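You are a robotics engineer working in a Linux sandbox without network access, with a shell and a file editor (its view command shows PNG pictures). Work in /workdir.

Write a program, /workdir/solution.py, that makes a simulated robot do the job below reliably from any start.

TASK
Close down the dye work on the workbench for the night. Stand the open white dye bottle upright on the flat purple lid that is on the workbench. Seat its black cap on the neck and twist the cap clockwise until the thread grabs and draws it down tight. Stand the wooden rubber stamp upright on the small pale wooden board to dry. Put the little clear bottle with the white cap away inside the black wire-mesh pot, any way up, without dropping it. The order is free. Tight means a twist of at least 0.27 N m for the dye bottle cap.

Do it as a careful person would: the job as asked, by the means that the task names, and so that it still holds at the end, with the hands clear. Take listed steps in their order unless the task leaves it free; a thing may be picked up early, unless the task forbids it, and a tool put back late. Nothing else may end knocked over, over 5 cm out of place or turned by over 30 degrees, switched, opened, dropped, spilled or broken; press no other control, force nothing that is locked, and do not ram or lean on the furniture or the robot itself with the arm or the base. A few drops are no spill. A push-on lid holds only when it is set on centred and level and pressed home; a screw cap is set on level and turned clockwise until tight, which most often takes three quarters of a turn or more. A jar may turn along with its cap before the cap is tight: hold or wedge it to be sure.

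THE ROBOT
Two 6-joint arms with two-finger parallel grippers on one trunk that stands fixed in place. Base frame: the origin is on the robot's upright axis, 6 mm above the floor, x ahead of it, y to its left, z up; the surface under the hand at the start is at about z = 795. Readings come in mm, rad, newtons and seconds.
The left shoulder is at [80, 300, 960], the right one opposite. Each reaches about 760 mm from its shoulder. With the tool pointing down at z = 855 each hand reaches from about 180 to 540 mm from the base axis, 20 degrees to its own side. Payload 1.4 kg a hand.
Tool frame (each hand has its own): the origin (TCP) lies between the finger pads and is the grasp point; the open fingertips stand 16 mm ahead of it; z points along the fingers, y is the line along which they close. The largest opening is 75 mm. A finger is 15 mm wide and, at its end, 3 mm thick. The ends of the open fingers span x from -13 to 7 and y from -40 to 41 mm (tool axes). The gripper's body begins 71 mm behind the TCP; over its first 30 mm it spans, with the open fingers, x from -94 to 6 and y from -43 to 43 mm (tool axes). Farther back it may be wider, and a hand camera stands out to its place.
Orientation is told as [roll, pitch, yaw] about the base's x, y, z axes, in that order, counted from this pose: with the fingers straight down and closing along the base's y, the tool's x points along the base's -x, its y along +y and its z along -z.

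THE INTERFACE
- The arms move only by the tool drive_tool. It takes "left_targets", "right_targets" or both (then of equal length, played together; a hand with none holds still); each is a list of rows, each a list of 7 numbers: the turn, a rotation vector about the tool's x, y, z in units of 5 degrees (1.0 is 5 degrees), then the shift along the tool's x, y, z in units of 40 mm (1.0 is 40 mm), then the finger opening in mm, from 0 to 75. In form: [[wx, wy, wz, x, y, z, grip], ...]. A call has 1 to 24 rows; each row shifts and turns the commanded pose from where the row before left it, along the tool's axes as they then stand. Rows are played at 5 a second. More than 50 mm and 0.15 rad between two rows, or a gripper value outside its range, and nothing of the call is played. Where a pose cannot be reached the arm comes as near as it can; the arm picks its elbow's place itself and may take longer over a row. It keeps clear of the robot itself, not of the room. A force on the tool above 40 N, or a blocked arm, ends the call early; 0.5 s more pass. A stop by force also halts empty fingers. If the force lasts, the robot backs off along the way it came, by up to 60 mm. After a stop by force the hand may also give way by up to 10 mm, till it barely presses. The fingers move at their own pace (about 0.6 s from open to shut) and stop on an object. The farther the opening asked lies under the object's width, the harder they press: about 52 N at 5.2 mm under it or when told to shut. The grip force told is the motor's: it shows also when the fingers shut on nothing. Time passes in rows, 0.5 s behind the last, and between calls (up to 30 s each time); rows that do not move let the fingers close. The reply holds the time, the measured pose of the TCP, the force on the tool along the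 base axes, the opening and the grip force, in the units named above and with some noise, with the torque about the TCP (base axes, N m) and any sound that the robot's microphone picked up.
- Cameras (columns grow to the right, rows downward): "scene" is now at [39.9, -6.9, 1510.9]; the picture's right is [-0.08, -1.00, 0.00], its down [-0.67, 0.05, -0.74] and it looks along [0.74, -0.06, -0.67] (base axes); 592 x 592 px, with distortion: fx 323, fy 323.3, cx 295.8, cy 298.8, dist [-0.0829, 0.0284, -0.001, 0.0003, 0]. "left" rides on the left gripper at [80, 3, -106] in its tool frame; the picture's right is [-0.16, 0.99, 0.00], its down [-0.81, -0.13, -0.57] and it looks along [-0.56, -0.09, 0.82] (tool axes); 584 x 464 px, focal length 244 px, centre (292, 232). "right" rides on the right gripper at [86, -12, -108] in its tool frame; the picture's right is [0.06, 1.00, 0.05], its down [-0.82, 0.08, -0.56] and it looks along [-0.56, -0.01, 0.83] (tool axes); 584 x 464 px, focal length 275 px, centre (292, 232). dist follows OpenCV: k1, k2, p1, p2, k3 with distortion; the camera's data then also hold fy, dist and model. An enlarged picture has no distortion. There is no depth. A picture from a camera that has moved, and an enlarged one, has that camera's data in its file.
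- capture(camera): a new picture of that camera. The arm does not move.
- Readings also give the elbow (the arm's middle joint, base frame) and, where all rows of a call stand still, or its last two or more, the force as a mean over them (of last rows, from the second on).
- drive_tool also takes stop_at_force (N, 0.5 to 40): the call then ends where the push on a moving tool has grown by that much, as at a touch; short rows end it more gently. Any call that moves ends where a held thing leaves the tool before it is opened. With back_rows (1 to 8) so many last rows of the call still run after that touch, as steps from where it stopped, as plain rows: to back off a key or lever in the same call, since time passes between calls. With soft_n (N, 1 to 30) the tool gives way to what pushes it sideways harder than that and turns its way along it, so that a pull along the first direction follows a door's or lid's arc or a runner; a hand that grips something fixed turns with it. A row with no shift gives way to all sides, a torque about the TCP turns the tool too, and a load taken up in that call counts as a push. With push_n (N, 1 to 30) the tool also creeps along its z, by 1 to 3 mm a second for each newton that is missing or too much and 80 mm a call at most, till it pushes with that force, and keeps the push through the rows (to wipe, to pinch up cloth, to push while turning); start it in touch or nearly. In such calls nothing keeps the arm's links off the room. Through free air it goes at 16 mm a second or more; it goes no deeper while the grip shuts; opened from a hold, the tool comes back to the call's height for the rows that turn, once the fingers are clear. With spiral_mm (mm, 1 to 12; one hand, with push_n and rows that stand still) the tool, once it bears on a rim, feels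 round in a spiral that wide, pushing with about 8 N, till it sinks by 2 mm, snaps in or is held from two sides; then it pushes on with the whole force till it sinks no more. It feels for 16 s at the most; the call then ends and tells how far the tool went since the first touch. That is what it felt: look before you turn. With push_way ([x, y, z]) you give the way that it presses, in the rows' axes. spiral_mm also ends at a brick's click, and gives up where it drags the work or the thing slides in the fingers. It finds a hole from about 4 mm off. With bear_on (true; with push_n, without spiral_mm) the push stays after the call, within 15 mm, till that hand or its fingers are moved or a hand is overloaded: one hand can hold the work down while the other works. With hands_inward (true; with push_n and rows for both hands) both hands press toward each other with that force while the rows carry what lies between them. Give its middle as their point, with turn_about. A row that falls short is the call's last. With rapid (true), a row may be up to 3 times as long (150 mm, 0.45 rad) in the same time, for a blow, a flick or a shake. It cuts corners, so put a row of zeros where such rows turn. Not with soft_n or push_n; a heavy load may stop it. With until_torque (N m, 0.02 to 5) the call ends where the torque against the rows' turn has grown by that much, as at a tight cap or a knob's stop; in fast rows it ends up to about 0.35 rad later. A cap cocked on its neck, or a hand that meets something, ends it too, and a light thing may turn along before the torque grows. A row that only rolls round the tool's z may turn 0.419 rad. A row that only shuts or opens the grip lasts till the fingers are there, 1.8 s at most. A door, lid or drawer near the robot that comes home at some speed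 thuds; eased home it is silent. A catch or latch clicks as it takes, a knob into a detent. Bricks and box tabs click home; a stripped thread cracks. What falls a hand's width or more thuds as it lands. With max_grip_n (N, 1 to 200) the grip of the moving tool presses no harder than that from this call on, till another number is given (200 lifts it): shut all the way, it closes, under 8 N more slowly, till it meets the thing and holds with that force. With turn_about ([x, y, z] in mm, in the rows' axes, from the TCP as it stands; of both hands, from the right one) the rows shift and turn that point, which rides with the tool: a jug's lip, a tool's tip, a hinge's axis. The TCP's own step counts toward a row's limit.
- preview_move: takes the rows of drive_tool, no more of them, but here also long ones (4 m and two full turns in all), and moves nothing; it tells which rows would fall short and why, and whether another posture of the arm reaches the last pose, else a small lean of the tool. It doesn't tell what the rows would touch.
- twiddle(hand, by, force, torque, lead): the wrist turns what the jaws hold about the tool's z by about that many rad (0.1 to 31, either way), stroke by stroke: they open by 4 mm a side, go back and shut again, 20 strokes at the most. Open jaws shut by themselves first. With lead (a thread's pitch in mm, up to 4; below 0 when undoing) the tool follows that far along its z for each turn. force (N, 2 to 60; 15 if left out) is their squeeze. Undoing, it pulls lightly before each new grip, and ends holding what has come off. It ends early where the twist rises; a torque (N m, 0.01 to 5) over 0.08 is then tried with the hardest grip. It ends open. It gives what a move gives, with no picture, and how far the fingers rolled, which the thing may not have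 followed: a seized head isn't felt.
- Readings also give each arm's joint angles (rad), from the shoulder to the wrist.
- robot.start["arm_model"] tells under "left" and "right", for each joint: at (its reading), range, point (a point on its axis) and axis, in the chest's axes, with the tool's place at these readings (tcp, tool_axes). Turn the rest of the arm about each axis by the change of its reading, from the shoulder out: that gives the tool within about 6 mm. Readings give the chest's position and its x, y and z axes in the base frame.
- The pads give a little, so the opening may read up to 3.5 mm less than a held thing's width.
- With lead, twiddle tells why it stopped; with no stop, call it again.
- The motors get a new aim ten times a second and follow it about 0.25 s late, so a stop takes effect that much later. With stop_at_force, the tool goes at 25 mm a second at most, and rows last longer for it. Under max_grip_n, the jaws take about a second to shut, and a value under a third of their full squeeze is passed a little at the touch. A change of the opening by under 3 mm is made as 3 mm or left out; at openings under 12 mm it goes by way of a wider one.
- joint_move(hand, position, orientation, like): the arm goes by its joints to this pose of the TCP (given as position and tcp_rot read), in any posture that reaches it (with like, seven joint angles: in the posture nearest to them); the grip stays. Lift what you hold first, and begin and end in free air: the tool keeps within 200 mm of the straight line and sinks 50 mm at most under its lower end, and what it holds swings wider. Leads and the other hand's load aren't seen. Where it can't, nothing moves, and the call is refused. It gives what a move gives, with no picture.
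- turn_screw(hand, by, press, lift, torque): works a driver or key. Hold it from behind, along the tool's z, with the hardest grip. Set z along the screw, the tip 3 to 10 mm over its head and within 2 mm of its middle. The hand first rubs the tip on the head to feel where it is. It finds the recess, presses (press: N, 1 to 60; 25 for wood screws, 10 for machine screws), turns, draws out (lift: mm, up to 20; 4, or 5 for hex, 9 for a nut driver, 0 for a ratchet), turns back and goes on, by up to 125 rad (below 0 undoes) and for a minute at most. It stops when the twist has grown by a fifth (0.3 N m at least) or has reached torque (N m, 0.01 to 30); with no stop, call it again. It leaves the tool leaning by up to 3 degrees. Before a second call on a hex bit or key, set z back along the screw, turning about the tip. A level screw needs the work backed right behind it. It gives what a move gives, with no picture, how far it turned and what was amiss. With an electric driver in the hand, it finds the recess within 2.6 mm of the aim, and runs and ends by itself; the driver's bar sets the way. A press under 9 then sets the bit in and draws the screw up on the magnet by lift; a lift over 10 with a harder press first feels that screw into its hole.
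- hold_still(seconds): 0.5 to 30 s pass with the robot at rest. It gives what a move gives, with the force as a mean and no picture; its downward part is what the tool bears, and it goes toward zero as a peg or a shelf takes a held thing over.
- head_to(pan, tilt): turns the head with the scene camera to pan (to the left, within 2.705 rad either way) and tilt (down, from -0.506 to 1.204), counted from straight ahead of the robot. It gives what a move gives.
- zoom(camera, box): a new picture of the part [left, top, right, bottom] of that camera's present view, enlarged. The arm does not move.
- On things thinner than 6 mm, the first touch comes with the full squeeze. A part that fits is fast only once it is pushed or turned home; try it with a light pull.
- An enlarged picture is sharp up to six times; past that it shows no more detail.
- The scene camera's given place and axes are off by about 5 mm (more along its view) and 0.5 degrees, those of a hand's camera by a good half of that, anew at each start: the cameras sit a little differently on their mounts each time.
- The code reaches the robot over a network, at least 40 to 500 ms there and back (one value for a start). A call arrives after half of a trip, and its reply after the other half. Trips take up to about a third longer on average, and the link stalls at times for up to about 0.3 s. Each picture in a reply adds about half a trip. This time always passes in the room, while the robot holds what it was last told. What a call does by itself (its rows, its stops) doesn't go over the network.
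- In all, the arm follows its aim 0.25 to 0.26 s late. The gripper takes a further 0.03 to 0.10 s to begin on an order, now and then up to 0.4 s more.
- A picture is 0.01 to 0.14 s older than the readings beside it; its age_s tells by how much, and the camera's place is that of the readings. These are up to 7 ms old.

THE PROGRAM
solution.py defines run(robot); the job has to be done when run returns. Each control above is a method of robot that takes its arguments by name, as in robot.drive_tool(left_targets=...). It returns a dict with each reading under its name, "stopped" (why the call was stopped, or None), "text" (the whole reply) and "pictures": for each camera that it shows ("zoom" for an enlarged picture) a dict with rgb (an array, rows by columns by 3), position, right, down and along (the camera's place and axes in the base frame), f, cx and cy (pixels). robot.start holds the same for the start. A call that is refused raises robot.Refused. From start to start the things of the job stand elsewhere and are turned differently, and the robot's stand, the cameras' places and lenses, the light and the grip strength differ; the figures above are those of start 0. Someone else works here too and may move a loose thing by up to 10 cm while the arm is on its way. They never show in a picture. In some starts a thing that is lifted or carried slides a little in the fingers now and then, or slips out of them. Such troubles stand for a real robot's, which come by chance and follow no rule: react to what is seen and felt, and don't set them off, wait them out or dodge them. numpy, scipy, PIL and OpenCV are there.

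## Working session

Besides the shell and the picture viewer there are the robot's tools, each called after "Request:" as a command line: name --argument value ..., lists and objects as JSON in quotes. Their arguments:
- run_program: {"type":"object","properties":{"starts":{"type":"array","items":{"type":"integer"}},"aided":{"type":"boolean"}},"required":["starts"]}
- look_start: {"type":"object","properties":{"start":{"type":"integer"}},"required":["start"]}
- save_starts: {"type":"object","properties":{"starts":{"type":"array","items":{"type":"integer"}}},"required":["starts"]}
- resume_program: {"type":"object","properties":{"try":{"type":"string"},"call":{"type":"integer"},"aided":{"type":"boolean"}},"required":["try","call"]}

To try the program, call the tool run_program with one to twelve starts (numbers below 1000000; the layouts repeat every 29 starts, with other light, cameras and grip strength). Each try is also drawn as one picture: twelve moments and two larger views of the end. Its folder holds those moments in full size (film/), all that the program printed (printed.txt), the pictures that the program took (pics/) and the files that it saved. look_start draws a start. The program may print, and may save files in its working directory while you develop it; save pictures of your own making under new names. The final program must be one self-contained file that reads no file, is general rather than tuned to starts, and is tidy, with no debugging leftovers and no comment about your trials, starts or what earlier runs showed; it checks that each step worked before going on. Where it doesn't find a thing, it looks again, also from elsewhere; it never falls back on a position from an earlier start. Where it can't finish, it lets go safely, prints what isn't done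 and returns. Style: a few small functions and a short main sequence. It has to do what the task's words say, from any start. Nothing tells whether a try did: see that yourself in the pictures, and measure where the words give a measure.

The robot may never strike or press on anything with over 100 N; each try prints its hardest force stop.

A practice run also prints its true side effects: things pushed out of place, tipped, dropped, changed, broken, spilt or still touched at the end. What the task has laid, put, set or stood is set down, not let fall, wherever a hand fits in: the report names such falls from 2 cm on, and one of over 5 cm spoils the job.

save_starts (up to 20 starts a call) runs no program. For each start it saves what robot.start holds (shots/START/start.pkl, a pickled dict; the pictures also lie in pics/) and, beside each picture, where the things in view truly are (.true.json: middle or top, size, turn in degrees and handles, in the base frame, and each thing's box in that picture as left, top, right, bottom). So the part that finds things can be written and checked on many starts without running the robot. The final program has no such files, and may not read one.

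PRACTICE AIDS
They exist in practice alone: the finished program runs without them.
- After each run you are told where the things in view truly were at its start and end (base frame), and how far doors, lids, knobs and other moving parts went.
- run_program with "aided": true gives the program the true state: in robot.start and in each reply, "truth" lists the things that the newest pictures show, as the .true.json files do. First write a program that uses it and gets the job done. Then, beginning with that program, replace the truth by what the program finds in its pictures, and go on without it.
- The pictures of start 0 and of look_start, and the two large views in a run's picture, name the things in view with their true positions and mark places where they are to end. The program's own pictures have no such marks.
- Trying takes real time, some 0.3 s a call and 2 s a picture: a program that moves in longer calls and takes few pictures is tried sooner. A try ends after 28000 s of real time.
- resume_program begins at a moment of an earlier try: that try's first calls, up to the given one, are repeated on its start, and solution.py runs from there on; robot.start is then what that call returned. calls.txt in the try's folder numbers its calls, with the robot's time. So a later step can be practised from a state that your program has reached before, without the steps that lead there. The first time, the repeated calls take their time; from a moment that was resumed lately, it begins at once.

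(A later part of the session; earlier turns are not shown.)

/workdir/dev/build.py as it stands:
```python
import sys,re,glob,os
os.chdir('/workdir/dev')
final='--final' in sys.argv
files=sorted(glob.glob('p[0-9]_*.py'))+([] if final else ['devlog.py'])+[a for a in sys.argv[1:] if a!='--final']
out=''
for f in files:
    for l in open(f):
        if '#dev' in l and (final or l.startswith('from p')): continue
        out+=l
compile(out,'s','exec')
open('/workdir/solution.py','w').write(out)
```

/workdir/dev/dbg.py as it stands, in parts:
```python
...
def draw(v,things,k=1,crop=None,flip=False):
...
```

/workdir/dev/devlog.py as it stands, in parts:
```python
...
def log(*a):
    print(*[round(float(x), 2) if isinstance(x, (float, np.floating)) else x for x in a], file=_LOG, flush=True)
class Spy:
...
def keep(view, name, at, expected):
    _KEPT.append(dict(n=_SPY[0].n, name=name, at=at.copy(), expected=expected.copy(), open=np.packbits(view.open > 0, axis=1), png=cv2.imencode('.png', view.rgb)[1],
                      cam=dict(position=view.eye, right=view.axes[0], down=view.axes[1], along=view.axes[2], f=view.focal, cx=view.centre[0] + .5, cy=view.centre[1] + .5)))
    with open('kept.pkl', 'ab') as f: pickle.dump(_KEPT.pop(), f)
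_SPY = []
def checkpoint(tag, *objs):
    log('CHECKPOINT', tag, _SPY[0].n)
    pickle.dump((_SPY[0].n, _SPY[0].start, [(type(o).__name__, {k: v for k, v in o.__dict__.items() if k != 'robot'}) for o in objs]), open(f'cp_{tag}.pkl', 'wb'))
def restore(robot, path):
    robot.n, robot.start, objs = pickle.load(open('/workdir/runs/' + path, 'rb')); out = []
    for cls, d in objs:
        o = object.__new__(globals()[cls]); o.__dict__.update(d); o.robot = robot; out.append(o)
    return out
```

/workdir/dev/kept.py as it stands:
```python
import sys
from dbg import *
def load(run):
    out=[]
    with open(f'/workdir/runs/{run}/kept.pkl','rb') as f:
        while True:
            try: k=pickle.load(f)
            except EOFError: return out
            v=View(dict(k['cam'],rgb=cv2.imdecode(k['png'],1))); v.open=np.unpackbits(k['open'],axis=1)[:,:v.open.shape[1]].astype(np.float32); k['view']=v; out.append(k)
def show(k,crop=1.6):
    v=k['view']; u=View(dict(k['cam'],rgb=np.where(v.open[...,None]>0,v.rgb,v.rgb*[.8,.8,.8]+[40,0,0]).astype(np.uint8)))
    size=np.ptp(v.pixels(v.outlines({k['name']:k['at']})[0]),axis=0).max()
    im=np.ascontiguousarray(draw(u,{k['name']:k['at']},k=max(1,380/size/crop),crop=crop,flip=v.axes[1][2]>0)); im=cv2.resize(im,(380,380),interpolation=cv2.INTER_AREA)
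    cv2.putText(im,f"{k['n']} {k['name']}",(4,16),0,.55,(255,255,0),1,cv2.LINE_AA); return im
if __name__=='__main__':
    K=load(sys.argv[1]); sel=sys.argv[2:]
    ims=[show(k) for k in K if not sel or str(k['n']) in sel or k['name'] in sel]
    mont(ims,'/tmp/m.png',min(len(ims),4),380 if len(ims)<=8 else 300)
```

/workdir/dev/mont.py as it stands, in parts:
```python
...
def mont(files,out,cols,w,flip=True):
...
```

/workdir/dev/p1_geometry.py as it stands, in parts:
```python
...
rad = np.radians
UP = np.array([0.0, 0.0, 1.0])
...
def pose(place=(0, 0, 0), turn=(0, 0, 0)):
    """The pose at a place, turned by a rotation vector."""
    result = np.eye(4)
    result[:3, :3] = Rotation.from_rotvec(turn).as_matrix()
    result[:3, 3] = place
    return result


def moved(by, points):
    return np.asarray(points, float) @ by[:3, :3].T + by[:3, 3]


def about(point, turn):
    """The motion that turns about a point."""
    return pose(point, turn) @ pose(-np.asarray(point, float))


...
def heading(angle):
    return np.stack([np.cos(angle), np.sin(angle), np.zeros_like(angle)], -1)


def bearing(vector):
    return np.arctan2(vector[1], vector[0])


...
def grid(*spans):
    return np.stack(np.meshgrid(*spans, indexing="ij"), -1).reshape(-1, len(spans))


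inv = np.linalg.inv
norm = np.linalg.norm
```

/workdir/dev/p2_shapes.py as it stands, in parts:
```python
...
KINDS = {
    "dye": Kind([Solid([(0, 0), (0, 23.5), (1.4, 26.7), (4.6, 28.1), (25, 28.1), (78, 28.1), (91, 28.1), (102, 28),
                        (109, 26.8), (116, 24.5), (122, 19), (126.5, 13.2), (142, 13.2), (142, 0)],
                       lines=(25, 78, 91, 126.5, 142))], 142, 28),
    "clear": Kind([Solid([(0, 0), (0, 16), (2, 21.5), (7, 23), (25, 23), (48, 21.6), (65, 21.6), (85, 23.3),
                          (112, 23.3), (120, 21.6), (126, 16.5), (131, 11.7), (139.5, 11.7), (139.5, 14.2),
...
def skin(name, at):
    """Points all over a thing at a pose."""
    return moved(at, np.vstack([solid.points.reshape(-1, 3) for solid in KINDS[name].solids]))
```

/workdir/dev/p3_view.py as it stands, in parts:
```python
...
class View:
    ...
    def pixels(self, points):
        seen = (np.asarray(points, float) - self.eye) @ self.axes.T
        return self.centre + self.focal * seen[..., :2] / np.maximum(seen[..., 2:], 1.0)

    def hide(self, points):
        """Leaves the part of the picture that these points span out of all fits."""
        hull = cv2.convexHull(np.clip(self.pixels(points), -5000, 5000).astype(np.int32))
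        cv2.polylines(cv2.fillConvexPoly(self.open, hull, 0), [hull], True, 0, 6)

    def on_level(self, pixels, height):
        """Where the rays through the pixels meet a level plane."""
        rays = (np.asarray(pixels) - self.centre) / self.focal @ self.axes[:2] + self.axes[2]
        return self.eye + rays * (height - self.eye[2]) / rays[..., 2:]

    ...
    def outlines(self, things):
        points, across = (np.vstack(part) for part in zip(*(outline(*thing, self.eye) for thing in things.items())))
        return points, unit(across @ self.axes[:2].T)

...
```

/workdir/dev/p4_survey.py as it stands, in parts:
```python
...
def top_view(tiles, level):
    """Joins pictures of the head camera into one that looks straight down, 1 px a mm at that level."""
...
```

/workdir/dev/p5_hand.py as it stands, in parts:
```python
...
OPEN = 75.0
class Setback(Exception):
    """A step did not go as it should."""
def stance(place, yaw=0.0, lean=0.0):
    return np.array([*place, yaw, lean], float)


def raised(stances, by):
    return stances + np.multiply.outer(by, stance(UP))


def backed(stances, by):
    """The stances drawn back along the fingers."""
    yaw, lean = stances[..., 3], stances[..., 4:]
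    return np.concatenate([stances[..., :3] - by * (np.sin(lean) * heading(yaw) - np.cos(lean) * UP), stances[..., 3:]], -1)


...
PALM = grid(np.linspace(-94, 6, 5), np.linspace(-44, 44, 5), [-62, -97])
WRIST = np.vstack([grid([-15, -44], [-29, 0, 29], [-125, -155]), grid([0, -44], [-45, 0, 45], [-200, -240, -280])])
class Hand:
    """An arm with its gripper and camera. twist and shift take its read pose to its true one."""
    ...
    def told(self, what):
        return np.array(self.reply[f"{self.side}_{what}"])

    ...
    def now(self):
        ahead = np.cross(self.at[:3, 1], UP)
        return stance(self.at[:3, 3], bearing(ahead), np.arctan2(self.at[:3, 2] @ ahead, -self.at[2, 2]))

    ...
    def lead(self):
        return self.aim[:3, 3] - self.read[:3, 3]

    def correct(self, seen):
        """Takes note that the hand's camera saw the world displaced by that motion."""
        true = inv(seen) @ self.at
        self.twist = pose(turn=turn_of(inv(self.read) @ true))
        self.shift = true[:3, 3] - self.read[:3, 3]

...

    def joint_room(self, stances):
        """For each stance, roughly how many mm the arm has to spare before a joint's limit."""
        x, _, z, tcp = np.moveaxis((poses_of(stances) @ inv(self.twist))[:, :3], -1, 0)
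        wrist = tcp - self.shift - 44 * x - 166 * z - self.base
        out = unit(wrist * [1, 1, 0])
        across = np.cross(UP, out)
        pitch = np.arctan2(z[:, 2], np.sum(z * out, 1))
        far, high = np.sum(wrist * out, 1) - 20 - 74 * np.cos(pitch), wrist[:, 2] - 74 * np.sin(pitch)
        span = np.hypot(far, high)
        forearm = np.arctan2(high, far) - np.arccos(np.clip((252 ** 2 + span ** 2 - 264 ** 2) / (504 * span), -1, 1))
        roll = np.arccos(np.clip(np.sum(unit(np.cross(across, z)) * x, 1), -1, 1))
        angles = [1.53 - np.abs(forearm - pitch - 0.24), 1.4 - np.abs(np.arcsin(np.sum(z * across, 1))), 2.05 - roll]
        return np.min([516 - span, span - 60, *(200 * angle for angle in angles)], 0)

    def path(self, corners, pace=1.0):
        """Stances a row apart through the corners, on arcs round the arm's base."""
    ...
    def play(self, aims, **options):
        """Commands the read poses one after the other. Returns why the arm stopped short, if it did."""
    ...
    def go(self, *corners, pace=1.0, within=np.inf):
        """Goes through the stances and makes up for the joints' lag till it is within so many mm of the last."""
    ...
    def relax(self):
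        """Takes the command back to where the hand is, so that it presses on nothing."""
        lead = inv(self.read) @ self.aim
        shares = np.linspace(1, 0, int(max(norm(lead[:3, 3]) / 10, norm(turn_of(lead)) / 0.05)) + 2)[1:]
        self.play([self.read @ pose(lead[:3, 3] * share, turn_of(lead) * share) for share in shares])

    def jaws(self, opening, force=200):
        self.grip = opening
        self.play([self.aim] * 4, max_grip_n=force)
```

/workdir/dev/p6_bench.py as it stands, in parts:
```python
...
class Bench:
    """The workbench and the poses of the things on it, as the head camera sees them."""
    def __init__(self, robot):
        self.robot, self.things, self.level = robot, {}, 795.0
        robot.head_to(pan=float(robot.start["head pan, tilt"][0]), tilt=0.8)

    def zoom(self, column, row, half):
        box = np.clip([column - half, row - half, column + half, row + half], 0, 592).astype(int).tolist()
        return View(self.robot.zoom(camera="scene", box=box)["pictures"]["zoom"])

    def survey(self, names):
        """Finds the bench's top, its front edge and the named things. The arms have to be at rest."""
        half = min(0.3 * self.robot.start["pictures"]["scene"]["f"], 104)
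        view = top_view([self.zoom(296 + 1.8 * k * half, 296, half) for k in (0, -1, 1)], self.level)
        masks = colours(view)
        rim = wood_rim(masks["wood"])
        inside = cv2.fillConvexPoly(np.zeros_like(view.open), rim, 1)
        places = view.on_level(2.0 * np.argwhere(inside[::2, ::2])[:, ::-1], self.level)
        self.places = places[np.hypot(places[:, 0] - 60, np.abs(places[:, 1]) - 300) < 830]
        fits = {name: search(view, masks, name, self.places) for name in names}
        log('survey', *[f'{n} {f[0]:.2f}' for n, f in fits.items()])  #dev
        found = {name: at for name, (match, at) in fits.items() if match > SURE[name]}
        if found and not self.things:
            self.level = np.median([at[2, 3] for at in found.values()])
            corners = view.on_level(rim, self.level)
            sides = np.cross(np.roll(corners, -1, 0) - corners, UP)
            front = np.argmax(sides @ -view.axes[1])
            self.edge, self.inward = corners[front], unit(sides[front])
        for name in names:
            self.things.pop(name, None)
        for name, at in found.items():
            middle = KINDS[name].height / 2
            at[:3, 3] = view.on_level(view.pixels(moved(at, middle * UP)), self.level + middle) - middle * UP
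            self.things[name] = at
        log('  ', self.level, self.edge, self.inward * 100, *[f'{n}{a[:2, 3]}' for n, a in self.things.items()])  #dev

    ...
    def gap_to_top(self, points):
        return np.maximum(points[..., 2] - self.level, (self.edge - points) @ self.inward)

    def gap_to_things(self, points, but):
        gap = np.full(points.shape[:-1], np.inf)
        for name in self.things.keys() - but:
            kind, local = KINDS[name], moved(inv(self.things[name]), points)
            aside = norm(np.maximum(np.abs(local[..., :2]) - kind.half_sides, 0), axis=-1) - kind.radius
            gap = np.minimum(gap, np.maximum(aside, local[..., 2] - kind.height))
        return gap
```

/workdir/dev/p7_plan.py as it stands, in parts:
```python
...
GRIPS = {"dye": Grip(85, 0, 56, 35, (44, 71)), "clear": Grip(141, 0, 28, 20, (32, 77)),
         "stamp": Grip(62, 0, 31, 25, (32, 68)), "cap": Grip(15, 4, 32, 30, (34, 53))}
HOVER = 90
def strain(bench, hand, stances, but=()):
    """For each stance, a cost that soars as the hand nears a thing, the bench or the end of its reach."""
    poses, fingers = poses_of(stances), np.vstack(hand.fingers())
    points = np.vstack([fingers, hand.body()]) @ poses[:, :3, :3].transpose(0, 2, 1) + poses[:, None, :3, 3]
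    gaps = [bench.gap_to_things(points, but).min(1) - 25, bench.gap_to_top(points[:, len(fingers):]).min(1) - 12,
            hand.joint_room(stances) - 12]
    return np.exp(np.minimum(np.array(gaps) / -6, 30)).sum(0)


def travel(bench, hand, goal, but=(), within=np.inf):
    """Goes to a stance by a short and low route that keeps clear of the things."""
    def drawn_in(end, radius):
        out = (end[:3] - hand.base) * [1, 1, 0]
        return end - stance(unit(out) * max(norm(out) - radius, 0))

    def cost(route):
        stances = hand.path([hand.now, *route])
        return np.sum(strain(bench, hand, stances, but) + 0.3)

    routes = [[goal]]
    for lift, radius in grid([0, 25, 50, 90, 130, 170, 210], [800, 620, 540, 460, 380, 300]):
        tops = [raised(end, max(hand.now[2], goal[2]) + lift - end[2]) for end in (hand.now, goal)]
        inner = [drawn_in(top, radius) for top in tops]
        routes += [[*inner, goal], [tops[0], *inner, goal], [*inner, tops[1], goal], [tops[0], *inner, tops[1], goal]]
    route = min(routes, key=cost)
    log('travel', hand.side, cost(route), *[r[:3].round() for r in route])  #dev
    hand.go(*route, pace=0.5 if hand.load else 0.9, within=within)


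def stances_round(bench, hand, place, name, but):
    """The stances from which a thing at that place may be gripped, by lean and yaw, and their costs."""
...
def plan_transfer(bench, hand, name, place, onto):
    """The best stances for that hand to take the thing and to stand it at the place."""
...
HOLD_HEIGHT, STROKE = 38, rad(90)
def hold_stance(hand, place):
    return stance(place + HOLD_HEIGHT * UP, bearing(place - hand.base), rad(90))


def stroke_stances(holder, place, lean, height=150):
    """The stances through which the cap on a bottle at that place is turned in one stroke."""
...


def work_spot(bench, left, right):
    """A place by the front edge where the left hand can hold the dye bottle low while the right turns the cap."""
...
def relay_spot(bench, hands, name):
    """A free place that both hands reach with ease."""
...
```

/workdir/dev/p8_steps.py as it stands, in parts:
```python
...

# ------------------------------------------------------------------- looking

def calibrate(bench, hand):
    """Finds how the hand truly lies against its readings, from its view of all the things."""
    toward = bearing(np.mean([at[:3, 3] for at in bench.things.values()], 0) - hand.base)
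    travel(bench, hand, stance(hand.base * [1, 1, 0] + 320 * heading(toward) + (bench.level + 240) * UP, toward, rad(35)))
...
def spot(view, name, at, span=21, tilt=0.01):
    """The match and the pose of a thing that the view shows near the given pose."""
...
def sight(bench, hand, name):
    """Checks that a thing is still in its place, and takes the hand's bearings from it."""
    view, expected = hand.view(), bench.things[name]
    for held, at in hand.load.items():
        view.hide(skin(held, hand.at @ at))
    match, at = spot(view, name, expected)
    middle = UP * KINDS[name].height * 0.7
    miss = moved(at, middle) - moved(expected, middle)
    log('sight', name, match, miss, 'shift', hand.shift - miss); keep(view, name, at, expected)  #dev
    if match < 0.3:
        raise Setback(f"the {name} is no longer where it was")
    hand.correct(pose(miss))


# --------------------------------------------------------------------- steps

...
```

```bash
cd /workdir/dev && python3 - <<'EOF'
s=open('p6_bench.py').read()
s=s.replace('''        self.robot, self.things, self.level = robot, {}, 795.0
''','''        self.robot, self.things, self.level = robot, {}, 795.0
        self.focal = robot.start["pictures"]["scene"]["f"]
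        self.settled = set()
''')
s=s.replace('''    def survey(self, names):
        """Finds the bench's top, its front edge and the named things. The arms have to be at rest."""
        half = min(0.3 * self.robot.start["pictures"]["scene"]["f"], 104)
        view = top_view([self.zoom(296 + 1.8 * k * half, 296, half) for k in (0, -1, 1)], self.level)
''','''    def close_up(self, name):
        seen = self.head.axes @ (self.place(name) + KINDS[name].height / 2 * UP - self.head.eye)
        return self.zoom(*np.clip(296 + self.focal * seen[:2] / seen[2], 60, 532), 60)

    def survey(self):
        """Finds the bench's top, its front edge and the things that are not settled yet."""
        names, half = [name for name in KINDS if name not in self.settled], min(0.3 * self.focal, 104)
        tiles = [self.zoom(296 + 1.8 * k * half, 296, half) for k in (0, -1, 1)]
        self.head, view = tiles[0], top_view(tiles, self.level)
''')
open('p6_bench.py','w').write(s)
s=open('p7_plan.py').read()
s=s.replace('''    gaps = [bench.gap_to_things(points, but).min(1) - 25, bench.gap_to_top(points[:, len(fingers):]).min(1) - 12,
            hand.joint_room(stances) - 12]''','''    gaps = [bench.gap_to_things(points, but).min(1) - 25, hand.joint_room(stances) - 12,
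            bench.gap_to_top(points[:, len(fingers):]).min(1) - (30 if hand.load else 12)]''')
s=s.replace('''    hand.go(*route, pace=0.5 if hand.load else 0.9, within=within)
''','''    way = hand.path([hand.now, *route], 0.5 if hand.load else 0.9)
    *legs, last = np.array_split(way, len(way) // 6 + 1 if hand.load else 1)
    for leg in legs:
        hand.go(*leg)
    hand.go(*last, within=within)
''')
open('p7_plan.py','w').write(s)
s=open('p8_steps.py').read()
s=s[:s.index('# --------------------------------------------------------------------- steps')]+'''def confirm(bench, name):
    """Checks with the head camera that a thing is where it is taken to be."""
    view = bench.close_up(name)
    match, at = spot(view, name, bench.things[name])
    miss = norm(view.on_level(view.pixels(at[:3, 3]), bench.place(name)[2]) - bench.place(name))
    log('confirm', name, match, miss); keep(view, name, at, at)  #dev
    if match < 0.3 or miss > 8:
        raise Setback(f"the {name} is no longer where it was")


def cap_offset(bench, hand, cap):
    """The pose of the cap, sought near the given one, with the hand's bearings taken from the dye bottle."""
    view = hand.view(close_to=cap[:3, 3] - 18 * UP)
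    cap_match, cap = spot(view, "cap", cap, 12, 0.04)
    keep(view, 'cap', cap, cap)  #dev
    view.hide(skin("cap", cap))
    dye_match, dye = spot(view, "dye", bench.things["dye"], 18, 0.03)
    keep(view, 'dye', dye, bench.things["dye"]); T = _SPY[0].truth  #dev
    log('OFFSET', cap_match, dye_match, cap[:3, 3] - moved(dye, MOUTH), 'true', 'cap' in T and np.subtract(T['cap']['centre'], T['dye']['centre']) - 78.5 * UP, 'yaw', np.degrees(hand.now[3]), 'corr', moved(dye, MOUTH) - moved(bench.things["dye"], MOUTH))  #dev
    if min(cap_match, dye_match) < 0.25:
        raise Setback("the cap or the dye bottle is not where it should be")
    seen = pose(moved(dye, MOUTH) - bench.place("dye") - MOUTH)
    hand.correct(seen)
    return inv(seen) @ cap


# ------------------------------------------------------------- moving things

def pick(bench, hand, name, grasp):
    grip = GRIPS[name]
    hand.grip = min(grip.width + 32, OPEN)
    travel(bench, hand, backed(grasp, HOVER), within=10)
    sight(bench, hand, name)
    hand.go(backed(grasp, 45), pace=0.5, within=4)
    sight(bench, hand, name)
    hand.go(grasp, pace=0.4, within=2.5)
    hand.jaws(0, grip.force)
    if abs(hand.told("opening") + 1 - grip.width) > 5:
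        raise Setback(f"the fingers missed the {name}")
    hand.load = {name: inv(hand.at) @ bench.things.pop(name)}
    hand.go(raised(grasp, 15), pace=0.3)
    hand.go(raised(grasp, 30), pace=0.3, within=6)


def lower(hand, goal, step=4):
    """Goes down over the goal in small steps till what the hand holds rests on something."""
    while hand.now[2] > goal[2] - 30:
        height = hand.now[2]
        hand.go(raised(goal, height - step - goal[2]))
        if hand.lead[2] < -12 and height - hand.now[2] < 0.3 * step:
            break


def let_go(hand):
    """Opens the fingers and draws them back."""
    hand.relax()
    hand.jaws(min(hand.told("opening") + 32, OPEN))
    hand.load = {}
    hand.go(backed(hand.now, HOVER), pace=0.4)


def put(bench, hand, name, release, onto):
    travel(bench, hand, raised(release, 120 if onto == "pot" else 35), within=5)
    if onto == "pot":
        confirm(bench, onto)
    elif onto:
        sight(bench, hand, onto)
    hand.go(raised(release, 14), pace=0.3, within=4)
    lower(hand, release)
    log('lowered', hand.now[2] - release[2])  #dev
    expected = hand.at @ hand.load[name]
    let_go(hand)
    view = hand.view()
    match, at = spot(view, name, expected)
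    log('stands', name, match, at[:3, 3] - expected[:3, 3]); keep(view, name, at, expected)  #dev
    if match < 0.2:
        raise Setback(f"the {name} does not stand where it was put")
    bench.things[name] = pose([*at[:2, 3], release[2] - GRIPS[name].height], bearing(at[:3, 0]) * UP)


def carry_out(bench, plan, name, onto=None):
    log('PLAN', name, onto, plan.cost, plan.hand.side, plan.grasp[:3], np.degrees(plan.grasp[3:]), plan.release[:3], np.degrees(plan.release[3:]))  #dev
    pick(bench, plan.hand, name, plan.grasp)
    put(bench, plan.hand, name, plan.release, onto)


def bring(bench, hands, name, onto):
    """Stands a thing on or in another, by way of a place between the arms if neither reaches both."""
    def best_plan(place, support):
        return min((plan_transfer(bench, hand, name, place, support) for hand in hands), key=lambda plan: plan.cost)

    goal = bench.place(onto) + (4 if onto == "pot" else KINDS[onto].height) * UP
    plan = best_plan(goal, onto)
    if min(plan.hand.joint_room([plan.grasp, plan.release])) < 0:
        plan = best_plan(relay_spot(bench, hands, name), None)
        carry_out(bench, plan, name)
        travel(bench, plan.hand, plan.hand.rest)
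        plan = best_plan(goal, onto)
    carry_out(bench, plan, name, onto)
    bench.settled |= {name, onto}


# ------------------------------------------------------------------- capping

def hold_bottle(bench, hand):
    hold = hold_stance(hand, bench.place("dye"))
    hand.grip = OPEN
    travel(bench, hand, backed(hold, HOVER) + stance(70 * UP, 0, rad(-28)), within=10)
    sight(bench, hand, "dye")
    travel(bench, hand, backed(hold, 55), but=["dye"], within=3)
    hand.go(hold, pace=0.4, within=3)
    hand.relax()
    hand.jaws(0)
    if abs(hand.told("opening") + 2 - GRIPS["dye"].width) > 5:
        raise Setback("the fingers missed the dye bottle")


def seat_cap(bench, hand):
    """Centres the cap over the neck by sight and lowers it till it is seen to sit on the thread."""
    for _ in range(10):
        cap = cap_offset(bench, hand, hand.at @ hand.load["cap"])
        hand.load["cap"] = inv(hand.at) @ cap
        offset = cap[:3, 3] - bench.place("dye") - MOUTH
        if offset[2] < -4 and norm(offset[:2]) < 7:
            return
        centred = hand.now - stance(offset)
        if norm(offset[:2]) > 1.2 or offset[2] > 12:
            hand.go(raised(centred, 6), within=0.8)
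        else:
            lower(hand, centred, step=2.5)
    raise Setback("the cap does not go onto the neck")


def turn_cap(hand, centre, angle, rows, **options):
    """Turns clockwise about the upright through the centre. Returns why the arm stopped short, if it did."""
    turns = np.linspace(0, -angle, rows + 1)[1:]
    return hand.play([about(centre - hand.shift, turn * UP) @ hand.aim for turn in turns], **options)


def tighten(bench, hand, holder):
    """Turns the cap stroke by stroke till both arms feel well over the twist that is asked for."""
    start, held = hand.now, hand.load.pop("cap")
    for _ in range(12):
        centre = hand.now[:3] + GRIPS["cap"].short * heading(hand.now[3])
        if turn_cap(hand, centre, STROKE, 22, until_torque=0.5):
            turn_cap(hand, centre, rad(9), 8)
            log('TORQUE', hand.told("torque"), hand.reply[f"{holder.side}_torque"])  #dev
            if hand.told("torque")[2] > 0.5 and hand.reply[f"{holder.side}_torque"][2] < -0.2:
                return
        hand.relax()
        hand.jaws(60)
        hand.go(raised(start, hand.now[2] - start[2]), within=2.5)
        cap = cap_offset(bench, hand, hand.at @ held)
        hand.go(hand.now + stance(cap[:3, 3] - (hand.at @ held)[:3, 3]), within=2)
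        hand.jaws(0, 42)
        hand.play([pose(-8 * UP) @ hand.aim])
    raise Setback("the cap does not get tight")


def close_dye(bench, hands):
    left, right = hands
    place = work_spot(bench, left, right)
    if norm(place - bench.place("dye")) > 25:
        carry_out(bench, plan_transfer(bench, right, "dye", place, None), "dye")
    checkpoint('spot', bench, *hands)  #dev
    grasps, costs = stances_round(bench, right, bench.place("cap"), "cap", ["cap"])
    grasp = grasps.reshape(-1, 5)[costs.argmin()]
    log('PLAN cap', costs.min(), grasp[:3], np.degrees(grasp[3:]))  #dev
    pick(bench, right, "cap", grasp)
    over = stroke_stances(left, bench.place("dye"), grasp[4], 177)[0]
    travel(bench, right, raised(over, 15), within=6)
    hold_bottle(bench, left)
    right.go(over, within=3)
    checkpoint('over', bench, *hands)  #dev
    seat_cap(bench, right)
    bench.settled.add("cap")
    tighten(bench, right, left)
    let_go(right)
    let_go(left)
    travel(bench, left, left.rest)
'''
s=s.replace('''# ------------------------------------------------------------------- looking
''','''# ------------------------------------------------------------------- looking

MOUTH = KINDS["dye"].height * UP

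''')
open('p8_steps.py','w').write(s)
s=open('devlog.py').read()
s=s.replace("{k: v for k, v in o.__dict__.items() if k != 'robot'}","{k: ((v.eye, v.axes) if k == 'head' else v) for k, v in o.__dict__.items() if k != 'robot'}")
s=s.replace("o.robot = robot; out.append(o)","o.robot = robot; out.append(o)\n        if 'head' in d: o.head = namedtuple('H', 'eye axes')(*d['head'])")
open('devlog.py','w').write(s)
EOF
cat > job.py <<'EOF'


# ----------------------------------------------------------------------- job

def run(robot):
    robot = Spy(robot)  #dev
    hands = [Hand(robot, side) for side in ("left", "right")]
    for hand in hands:
        hand.go(raised(hand.now, 90), hand.rest)
    bench = Bench(robot)
    bench.survey()
    for hand in hands:
        calibrate(bench, hand)
        travel(bench, hand, hand.rest)
    steps = [lambda: bring(bench, hands, "stamp", "board"), lambda: bring(bench, hands, "clear", "pot"),
             lambda: close_dye(bench, hands), lambda: bring(bench, hands, "dye", "lid")]
    for i, step in enumerate(steps):
        checkpoint(f's{i}', bench, *hands)
        try:
            step()
        except Setback as e:
            log('SETBACK', e); print(e)
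            for c in ('left', 'right', 'scene'): robot.capture(camera=c)
            return
        for hand in hands:
            travel(bench, hand, hand.rest)
        bench.survey()
EOF
python3 build.py job.py
```

```text
(no output)
```

Request:
run_program --starts '[1]' --aided true

```text
start 1: the program ran to its end; ended at 87 s after 53 calls; force stops 0; side effects: none; picture: runs/017_start1/film.png
truly, at the start (base frame, mm): small bottle middle [552.0, 332.0, 878.0], turned 88.0 degrees; pen pot middle [591.0, -300.0, 852.0], turned 0.0 degrees; dye bottle middle [627.0, -190.0, 874.0], turned -171.0 degrees; roller box lid middle [665.0, -1.0, 813.0], turned 172.0 degrees; rubber stamp middle [561.0, 234.0, 842.0], turned -2.0 degrees; test board middle [685.0, 313.0, 808.0], turned -17.0 degrees; bottle cap middle [552.0, 332.0, 949.0], turned 88.0 degrees; dye bottle cap middle [697.0, -119.0, 811.0], turned 9.0 degrees
truly, at the end (base frame, mm): small bottle middle [552.0, 332.0, 878.0], turned 88.0 degrees; pen pot middle [591.0, -300.0, 852.0], turned 0.0 degrees; dye bottle middle [627.0, -190.0, 874.0], turned -171.0 degrees; roller box lid middle [665.0, -1.0, 813.0], turned 172.0 degrees; rubber stamp middle [681.0, 336.0, 851.0], turned 24.0 degrees; test board middle [685.0, 313.0, 808.0], turned -17.0 degrees; bottle cap middle [552.0, 332.0, 949.0], turned 88.0 degrees
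truly, parts that move: roller box flap turns from 0 (shut) to 115 (open) degrees: -0 at the start, -0 to -0 on the way, -0 at the end; dye roller turns from 0 (shut) to 360 (open) degrees: -0 at the start, -0 to -0 on the way, -0 at the end; peg jaw turns from 0 (shut) to 27 (open) degrees: -0 at the start, -0 to -0 on the way, -0 at the end; peg jaw turns from 0 (shut) to 27 (open) degrees: -0 at the start, -0 to -0 on the way, -0 at the end; peg jaw turns from 0 (shut) to 27 (open) degrees: -0 at the start, -0 to -0 on the way, -0 at the end
the clear is no longer where it was
```

```bash
cd /workdir && dev/lg 017_start1 "^[a-zA-Z]|heard|stopped" 170
```

```text
survey dye 0.75 clear 0.54 cap 0.91 pot 0.76 stamp 0.58 lid 0.77 board 0.77
travel left 2.4 [353. 172. 1041.]
cal left 0.69 [-0.2 -3.6 -1.1] [-8.3 3.9 11. ]
travel left 2.1 [234. 93. 965.]
travel right 2.1 [332. -131. 1041.]
cal right 0.64 [1.8 -2.7 -4.6] [7.4 14.7 9.3]
travel right 1.8 [234. -93. 965.]
CHECKPOINT s0 12
PLAN stamp board 3.67 left [561.3 247.5 863.1] [24. 65.] [685.5 328. 872.1] [50.5 65. ]
travel left 3.67 [487. 214. 901.]
sight stamp 0.6 [2. 4.8 1.4] shift [-10.3 -0.9 9.6]
sight stamp 0.57 [2.3 -3.1 -2.1] shift [-12.6 2.1 11.7]
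travel left 5.45 [686. 328. 907.]
sight board 0.52 [-8.9 22. 6.3] shift [-3.7 -19.9 5.4]
lowered 0.94
stands stamp 0.52 [-1. 3.8 2.3]
travel left 4.8 [234. 93. 965.]
travel right 0.3 [234. -93. 965.]
survey dye 0.76 clear 0.54 cap 0.90 pot 0.75 lid 0.77
CHECKPOINT s1 48
PLAN clear None 0.0 left [552.3 345.7 942.1] [5.3 53. ] [540.5 142.4 942.1] [-18.2 53. ]
travel left 4.06 [481. 339. 996.]
sight clear 0.28 [-17. 14.2 -20.1] shift [13.3 -34.1 25.4]
SETBACK the clear is no longer where it was
```

```bash
cd /workdir/dev && python3 kept.py 017_start1
```

```text
(no output)
```

View /tmp/m.png

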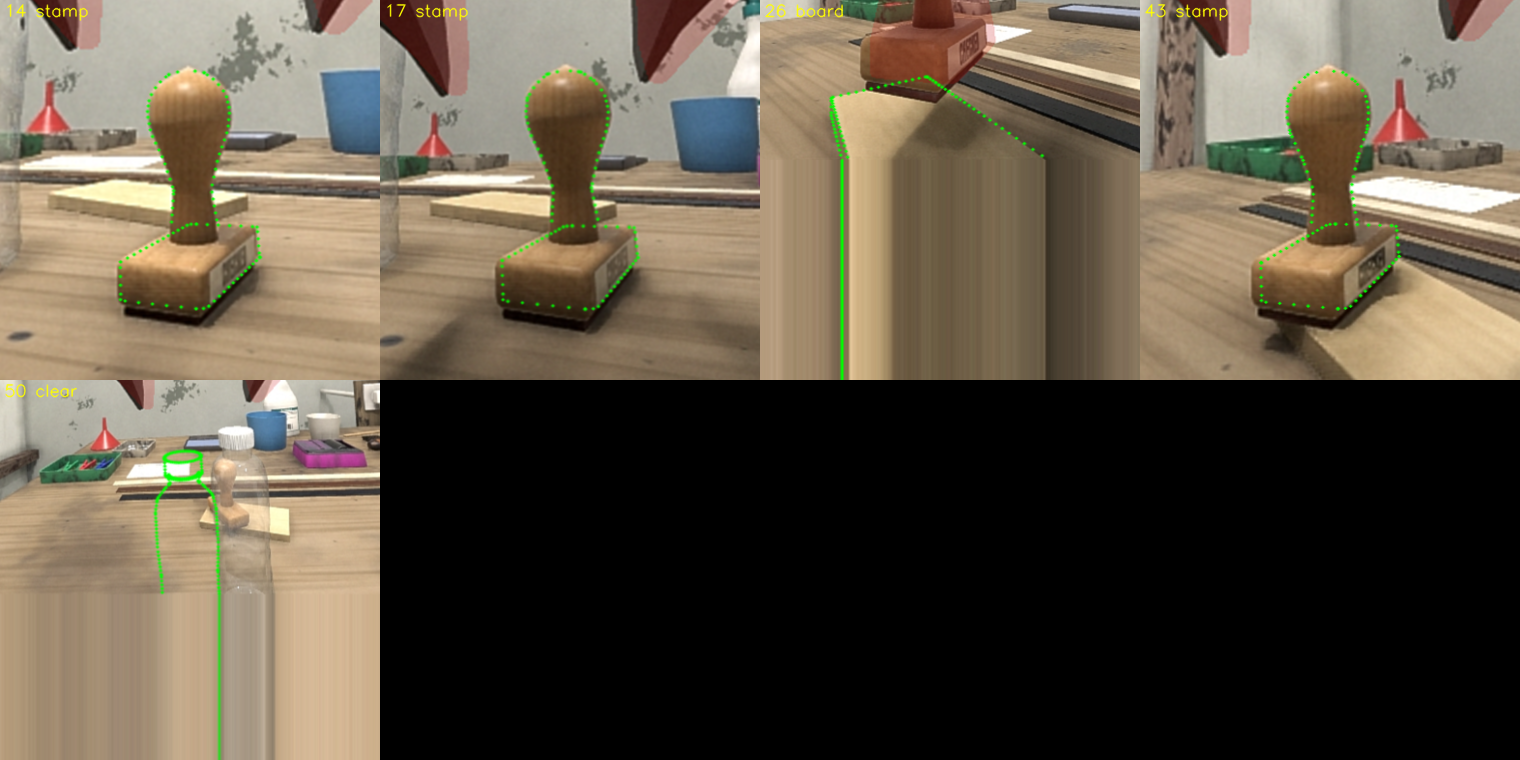

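```bash
cd /workdir/dev && python3 - <<'EOF'
s=open('p8_steps.py').read()
s=s.replace('''    view, expected = hand.view(), bench.things[name]
''','''    expected, middle = bench.things[name], UP * KINDS[name].height * 0.8
    view = hand.view(moved(expected, middle) if name in ("cap", "clear") else None)
''').replace('''    middle = UP * KINDS[name].height * 0.7
''','').replace('''    if match < 0.3:
        raise Setback(f"the {name} is no longer where it was")
    hand.correct''','''    if match < 0.2 or norm(miss[:2]) > 16:
        raise Setback(f"the {name} is no longer where it was")
    hand.correct''')
s=s.replace('''    travel(bench, hand, raised(release, 120 if onto == "pot" else 35), within=5)
    if onto == "pot":
        confirm(bench, onto)
    elif onto:
        sight(bench, hand, onto)
''','''    above = raised(release, 120 if onto == "pot" else 35)
    if onto in ("lid", "board"):
        travel(bench, hand, backed(above, 65), within=8)
        sight(bench, hand, onto)
    travel(bench, hand, above, within=5)
    if onto == "pot":
        confirm(bench, onto)
''')
s=s.replace('''    view = hand.view()
    match, at = spot(view, name, expected)
''','''    view = hand.view(moved(expected, UP * 122) if name == "clear" else None)
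    match, at = spot(view, name, expected)
''')
open('p8_steps.py','w').write(s)
EOF
python3 build.py job.py
```

```text
(no output)
```

Request:
run_program --starts '[1]' --aided true

```text
start 1: the program ran to its end; ended at 81 s after 48 calls; force stops 0; side effects: none; picture: runs/018_start1/film.png
truly, at the start (base frame, mm): small bottle middle [552.0, 332.0, 878.0], turned 88.0 degrees; pen pot middle [591.0, -300.0, 852.0], turned 0.0 degrees; dye bottle middle [627.0, -190.0, 874.0], turned -171.0 degrees; roller box lid middle [665.0, -1.0, 813.0], turned 172.0 degrees; rubber stamp middle [561.0, 234.0, 842.0], turned -2.0 degrees; test board middle [685.0, 313.0, 808.0], turned -17.0 degrees; bottle cap middle [552.0, 332.0, 949.0], turned 88.0 degrees; dye bottle cap middle [697.0, -119.0, 811.0], turned 9.0 degrees
truly, at the end (base frame, mm): small bottle middle [552.0, 332.0, 878.0], turned 88.0 degrees; pen pot middle [591.0, -300.0, 852.0], turned 0.0 degrees; dye bottle middle [627.0, -190.0, 874.0], turned -171.0 degrees; roller box lid middle [665.0, -1.0, 813.0], turned 172.0 degrees; rubber stamp middle [681.0, 328.0, 851.0], turned 24.0 degrees; test board middle [685.0, 313.0, 808.0], turned -17.0 degrees; bottle cap middle [552.0, 332.0, 949.0], turned 88.0 degrees
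truly, parts that move: roller box flap turns from 0 (shut) to 115 (open) degrees: -0 at the start, -0 to -0 on the way, -0 at the end; dye roller turns from 0 (shut) to 360 (open) degrees: -0 at the start, -0 to -0 on the way, -0 at the end; peg jaw turns from 0 (shut) to 27 (open) degrees: -0 at the start, -0 to -0 on the way, -0 at the end
the clear is no longer where it was
```

```bash
cd /workdir && dev/lg 018_start1 "^[a-su-zA-Z]|heard|stopped" 170
```

```text
survey dye 0.76 clear 0.54 cap 0.90 pot 0.75 stamp 0.58 lid 0.76 board 0.77
cal left 0.68 [-0.1 -3.6 -1.1] [-7.9 4.3 11.2]
cal right 0.64 [1.7 -2.6 -4.6] [7.8 14.5 9.5]
CHECKPOINT s0 12
PLAN stamp board 3.65 left [561.2 247.4 863.2] [24. 65.] [685.4 327.9 872.2] [50.5 65. ]
sight stamp 0.62 [2.1 5.2 1.7] shift [-10. -0.8 9.4]
sight stamp 0.61 [1.3 -2.4 -2.9] shift [-11.3 1.6 12.4]
sight board 0.67 [-5.8 14.1 5.9] shift [-5.5 -12.5 6.5]
lowered 1.83
stands stamp 0.53 [-0.8 2.2 3. ]
survey dye 0.77 clear 0.54 cap 0.89 pot 0.75 lid 0.76
CHECKPOINT s1 43
PLAN clear None 0.0 left [552. 345.5 942.2] [5.3 53. ] [540.6 150.4 942.2] [-17.3 53. ]
sight clear 0.53 [-0.1 -21.4 -4.8] shift [-5.3 8.9 11.3]
SETBACK the clear is no longer where it was
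```

```bash
cd /workdir/dev && ./lg 018_start1 "capture|^ *#(19|2[0-9]|3[0-9]) t" 130 | sed 's/ F .*//' | head -24; cat > t14.py <<'EOF'
from kept import *
K=load(sys.argv[1]); _,start,objs=pickle.load(open(f'../runs/{sys.argv[1]}/cp_s0.pkl','rb')); things=objs[0][1]['things']
ims=[]
for k in K:
    if str(k['n']) in sys.argv[2:]:
        v=k['view']; im=np.ascontiguousarray(draw(v,{k['name']:k['at']},k=1.3))
        for u,w in (v.pixels(v.outlines(things)[0])+.5)*1.3-.5:
            if abs(u)<3000 and abs(w)<3000: cv2.circle(im,(int(u),int(w)),1,(255,0,0),-1)
        ims.append(im[::-1,::-1])
mont(ims,'/tmp/m.png',2,750)
EOF
python3 t14.py 018_start1 $(grep -B1 "^sight board" ../runs/018_start1/log.txt | grep -o "#[0-9]*" | tr -d '#') 14
```

```text
 #8 capture left
 #11 capture right cap[697 -119 811] y9.0 t0
 #14 capture left
 #17 capture left
 #19 t38.6 l n3 [573.6 245.5 850.9] [2. -61.4 21.3]
 #20 t41.9 l n4 [577.1 244.3 854.3] [0.9 -61.9 22.3]
 #21 t43.3 l n4 [571.6 246. 855.5] [2.8 -60.6 20.6]
 #22 t44.9 l n5 [568.1 245.8 873.8] [3.1 -60.3 20.4]
 #23 t46.2 l n3 [571.3 246.2 879.4] [2.5 -61.1 21.3]
 #24 t48.4 l n7 [623.7 263. 918.6] [-0.4 -62.7 38.1]
 #25 t50.2 l n6 [658.3 280.5 922.7] [2.3 -61.4 48. ]
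 #26 capture left stamp[645 267 907] y23.0 t2
 #27 t52.8 l n7 [689.5 342.5 901. ] [2.4 -61.4 48.8]
 #28 t54.2 l n4 [693.9 339.6 881.7] [0.7 -62.1 49.1]
 #29 t55.4 l n3 [691.2 341.6 876.4] [2.4 -61.1 47.6]
 #30 t56.6 l n3 [690.4 340.4 870.1] [2.3 -61.1 47.7]
 #31 t57.9 l n3 [692.7 340.2 867.8] [0.8 -61.9 49.1]
 #32 t59.1 l n3 [690.9 340.9 868.2] [1.9 -61.5 48.4]
 #33 t60.3 l n3 [691.4 340.7 867.9] [1.6 -61.6 48.6]
 #34 t61.6 l n3 [692.5 340.3 867.5] [0.9 -61.9 49.2]
 #35 t62.6 l n2 [693.6 340.2 867.4] [0.1 -62.2 49.9]
 #36 t64.2 l n4 [692.1 340.1 866.8] [1.1 -61.9 49. ]
 #37 t66.7 l n9 [642.9 276.2 897.9] [2.1 -61.5 47.9]
 #38 capture left stamp[681 328 851] y24.0 t0
```

View /tmp/m.png

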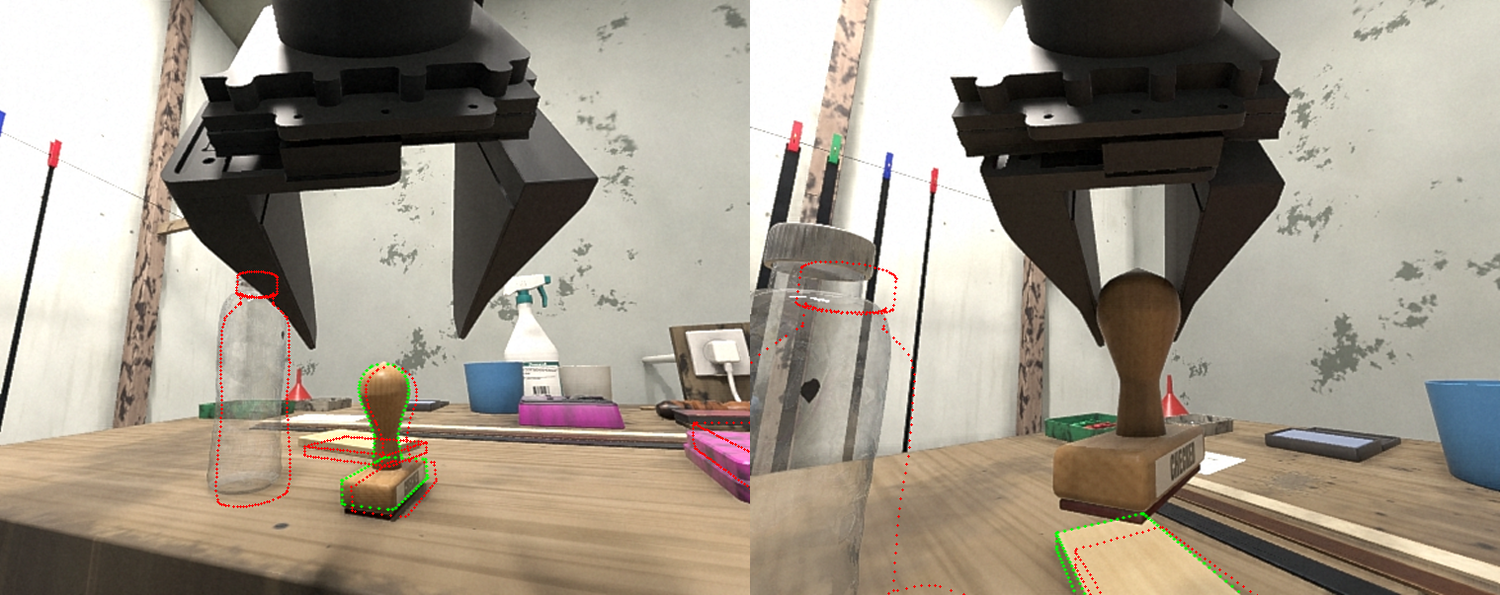

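```bash
cd /workdir/dev && python3 - <<'EOF'
s=open('p8_steps.py').read()
s=s.replace('''    above = raised(release, 120 if onto == "pot" else 35)
    if onto in ("lid", "board"):
        travel(bench, hand, backed(above, 65), within=8)
        sight(bench, hand, onto)
    travel(bench, hand, above, within=5)
    if onto == "pot":
        confirm(bench, onto)
''','''    travel(bench, hand, raised(release, 120 if onto == "pot" else 35), within=5)
    if onto:
        confirm(bench, onto, hand.bulk())
''')
s=s.replace('''def confirm(bench, name):''','''def confirm(bench, name, covers):''').replace('''    view = bench.close_up(name)
''','''    view = bench.close_up(name)
    for cover in covers:
        view.hide(cover)
''').replace('''    for held, at in hand.load.items():
        view.hide(skin(held, hand.at @ at))
''','').replace("if match < 0.3 or miss > 8:","if False:")
open('p8_steps.py','w').write(s)
s=open('p5_hand.py').read()
s=s.replace('''    def joint_room(''','''    def bulk(self):
        """Sets of points that span the forearm, the hand and its load."""
        wrist = moved(self.at, np.vstack([PALM, WRIST, [-140, 0, -180]]))
        forearm = np.vstack([end + grid(*[[-40, 40]] * 3) for end in (self.told("elbow"), moved(self.at, [-44, 0, -240]))])
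        fingers = moved(self.at, np.vstack(self.fingers()))
        return [forearm, wrist, fingers, *(skin(name, self.at @ at) for name, at in self.load.items())]

    def joint_room(''')
open('p5_hand.py','w').write(s)
EOF
python3 build.py job.py
```

```text
(no output)
```

Request:
run_program --starts '[1]' --aided true

```text
start 1: the program ran to its end; ended at 279 s after 180 calls; force stops 0; side effects: dye bottle is still touched; dye bottle/cap is still touched; picture: runs/019_start1/film.png
truly, at the start (base frame, mm): small bottle middle [552.0, 332.0, 878.0], turned 88.0 degrees; pen pot middle [591.0, -300.0, 852.0], turned 0.0 degrees; dye bottle middle [627.0, -190.0, 874.0], turned -171.0 degrees; roller box lid middle [665.0, -1.0, 813.0], turned 172.0 degrees; rubber stamp middle [561.0, 234.0, 842.0], turned -2.0 degrees; test board middle [685.0, 313.0, 808.0], turned -17.0 degrees; bottle cap middle [552.0, 332.0, 949.0], turned 88.0 degrees; dye bottle cap middle [697.0, -119.0, 811.0], turned 9.0 degrees
truly, at the end (base frame, mm): small bottle middle [589.0, -311.0, 882.0], turned 30.0 degrees; pen pot middle [591.0, -300.0, 852.0], turned 0.0 degrees; dye bottle middle [550.0, -64.0, 876.0], turned -128.0 degrees; roller box lid middle [665.0, -1.0, 813.0], turned 172.0 degrees; rubber stamp middle [689.0, 315.0, 851.0], turned 25.0 degrees; test board middle [685.0, 313.0, 808.0], turned -17.0 degrees; dye bottle cap middle [538.0, -58.0, 959.0], turned 59.0 degrees; 19 mm leather strap middle [767.0, 70.0, 804.0], its own corners [[757.0, -61.0, 804.0], [802.0, -369.0, 804.0], [770.0, 510.0, 804.0], [748.0, 186.0, 804.0]], 100% lying open; 19 mm leather strap middle [797.0, 86.0, 804.0], its own corners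 [[787.0, -70.0, 804.0], [831.0, -353.0, 804.0], [799.0, 526.0, 804.0], [780.0, 525.0, 804.0]], 100% lying open; 19 mm leather strap middle [827.0, 102.0, 804.0], its own corners [[817.0, -80.0, 804.0], [860.0, -337.0, 804.0], [827.0, 543.0, 804.0], [808.0, 541.0, 804.0]], 100% lying open; sanding block middle [898.0, -76.0, 812.0], turned 86.0 degrees; sponge middle [912.0, -195.0, 820.0]; dye roller middle [913.0, 81.0, 824.0], turned to -0.0 degrees (shut 0.0, open 360.0); roller box middle [912.0, 104.0, 819.0], turned -92.0 degrees; wooden edge slicker middle [966.0, -83.0, 816.0], turned 94.0 degrees; roller box flap middle [921.0, 128.0, 834.0], turned to -0.0 degrees (shut 0.0, open 115.0)
truly, parts that move: roller box flap turns from 0 (shut) to 115 (open) degrees: -0 at the start, -0 to -0 on the way, -0 at the end; dye roller turns from 0 (shut) to 360 (open) degrees: -0 at the start, -0 to -0 on the way, -0 at the end; peg jaw turns from 0 (shut) to 27 (open) degrees: -0 at the start, -0 to -0 on the way, -0 at the end
the cap does not go onto the neck
```

```bash
cd /workdir && dev/lg 019_start1 "^[a-su-zA-Z]|heard|stopped" 170
```

```text
survey dye 0.76 clear 0.53 cap 0.90 pot 0.75 stamp 0.57 lid 0.77 board 0.77
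cal left 0.69 [-0. -3.5 -1.1] [-7.5 4.5 11.1]
cal right 0.63 [1.6 -2.5 -4.5] [9.1 13.7 10.1]
CHECKPOINT s0 12
PLAN stamp board 3.66 left [561.5 247.6 863.1] [24. 65.] [685.6 328. 872.1] [50.5 65. ]
sight stamp 0.6 [2.2 4.7 1.5] shift [-9.7 -0.2 9.6]
sight stamp 0.61 [1.5 -1.1 -2.2] shift [-11.2 0.9 11.8]
confirm board 0.0 46.82
lowered 7.02
stands stamp 0.53 [-0.4 -1.3 1.2]
survey dye 0.76 clear 0.53 cap 0.90 pot 0.75 lid 0.77
CHECKPOINT s1 38
PLAN clear None 0.0 left [552.3 345.6 942.1] [5.3 53. ] [540.9 152.4 942.1] [-17.1 53. ]
sight clear 0.5 [-6.3 -8. 0.5] shift [-4.9 8.9 11.3]
sight clear 0.56 [1.3 -1.6 0.2] shift [-6.2 10.6 11.1]
lowered 1.09
stands clear 0.56 [1.2 2.3 -0. ]
PLAN clear pot 0.13 right [542.2 154. 942.1] [43.3 59. ] [592. -287.2 946.1] [7.4 59. ]
sight clear 0.58 [4.9 -10.3 0.7] shift [4.2 24. 9.4]
sight clear 0.64 [2.1 1. 0.3] shift [2.1 23. 9.1]
confirm pot 0.7 0.33
lowered 2.42
stands clear 0.53 [-1.8 1.7 2. ]
survey dye 0.76 cap 0.90 lid 0.77
CHECKPOINT s2 95
PLAN dye None 0.51 right [628.8 -177.5 886.1] [-17.9 56. ] [543.1 -61.5 886.1] [26.3 56. ]
sight dye 0.66 [3.5 8.1 -1.6] shift [-1.4 14.9 10.6]
sight dye 0.65 [1.2 -0.5 0.9] shift [-2.6 15.4 9.8]
lowered 1.7
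stands dye 0.69 [-1.8 2.3 0.5]
CHECKPOINT spot 124
PLAN cap 4.41 [694.7 -107.5 816.1] [28.9 49. ]
sight cap 0.8 [-6. 2.2 4.2] shift [3.4 13.1 5.6]
sight cap 0.78 [-0.5 -2.3 -0.3] shift [3.9 15.4 5.9]
sight dye 0.76 [11.4 5.3 0.1] shift [-17.6 5.3 10.9]
CHECKPOINT over 157
OFFSET 0.85 0.46 [31.1 -15.8 -14.7] true [31. -15. -13.5] yaw 80.31 corr [-0.3 7.3 10.8]
OFFSET 0.86 0.53 [28.2 1.5 2.3] true [21. 7. 2.5] yaw 80.18 corr [-7.1 8.7 -0.5]
OFFSET 0.85 0.53 [-11.5 28.7 14.3] true [-17. 35. 11.5] yaw 80.98 corr [7.9 -7.7 -5.3]
OFFSET 0.72 0.44 [-17.9 2.5 3.1] true [-24. 7. 2.5] yaw 80.31 corr [0.4 -1.8 1.4]
OFFSET 0.88 0.64 [-6.4 -10.5 18. ] true [-13. -5. 18.5] yaw 80.57 corr [-0.3 1. -0. ]
OFFSET 0.8 0.48 [4.9 -7.1 3.6] true [-2. -2. 4.5] yaw 80.57 corr [0.3 -0.3 1.8]
OFFSET 0.81 0.55 [5.1 -2.8 6.6] true [-1. 3. 6.5] yaw 80.44 corr [-0.9 2.6 -0.7]
OFFSET 0.75 0.45 [3.7 4.3 0.7] true [-2. 10. 0.5] yaw 80.9 corr [-0.3 -1.4 -0.1]
OFFSET 0.69 0.43 [-1. 4.9 0.9] true [-7. 10. 0.5] yaw 80.97 corr [-0.1 -0.2 -0.2]
OFFSET 0.76 0.54 [-4.6 2.8 6.1] true [-10. 8. 5.5] yaw 80.83 corr [1.1 -0.8 -0. ]
SETBACK the cap does not go onto the neck
```

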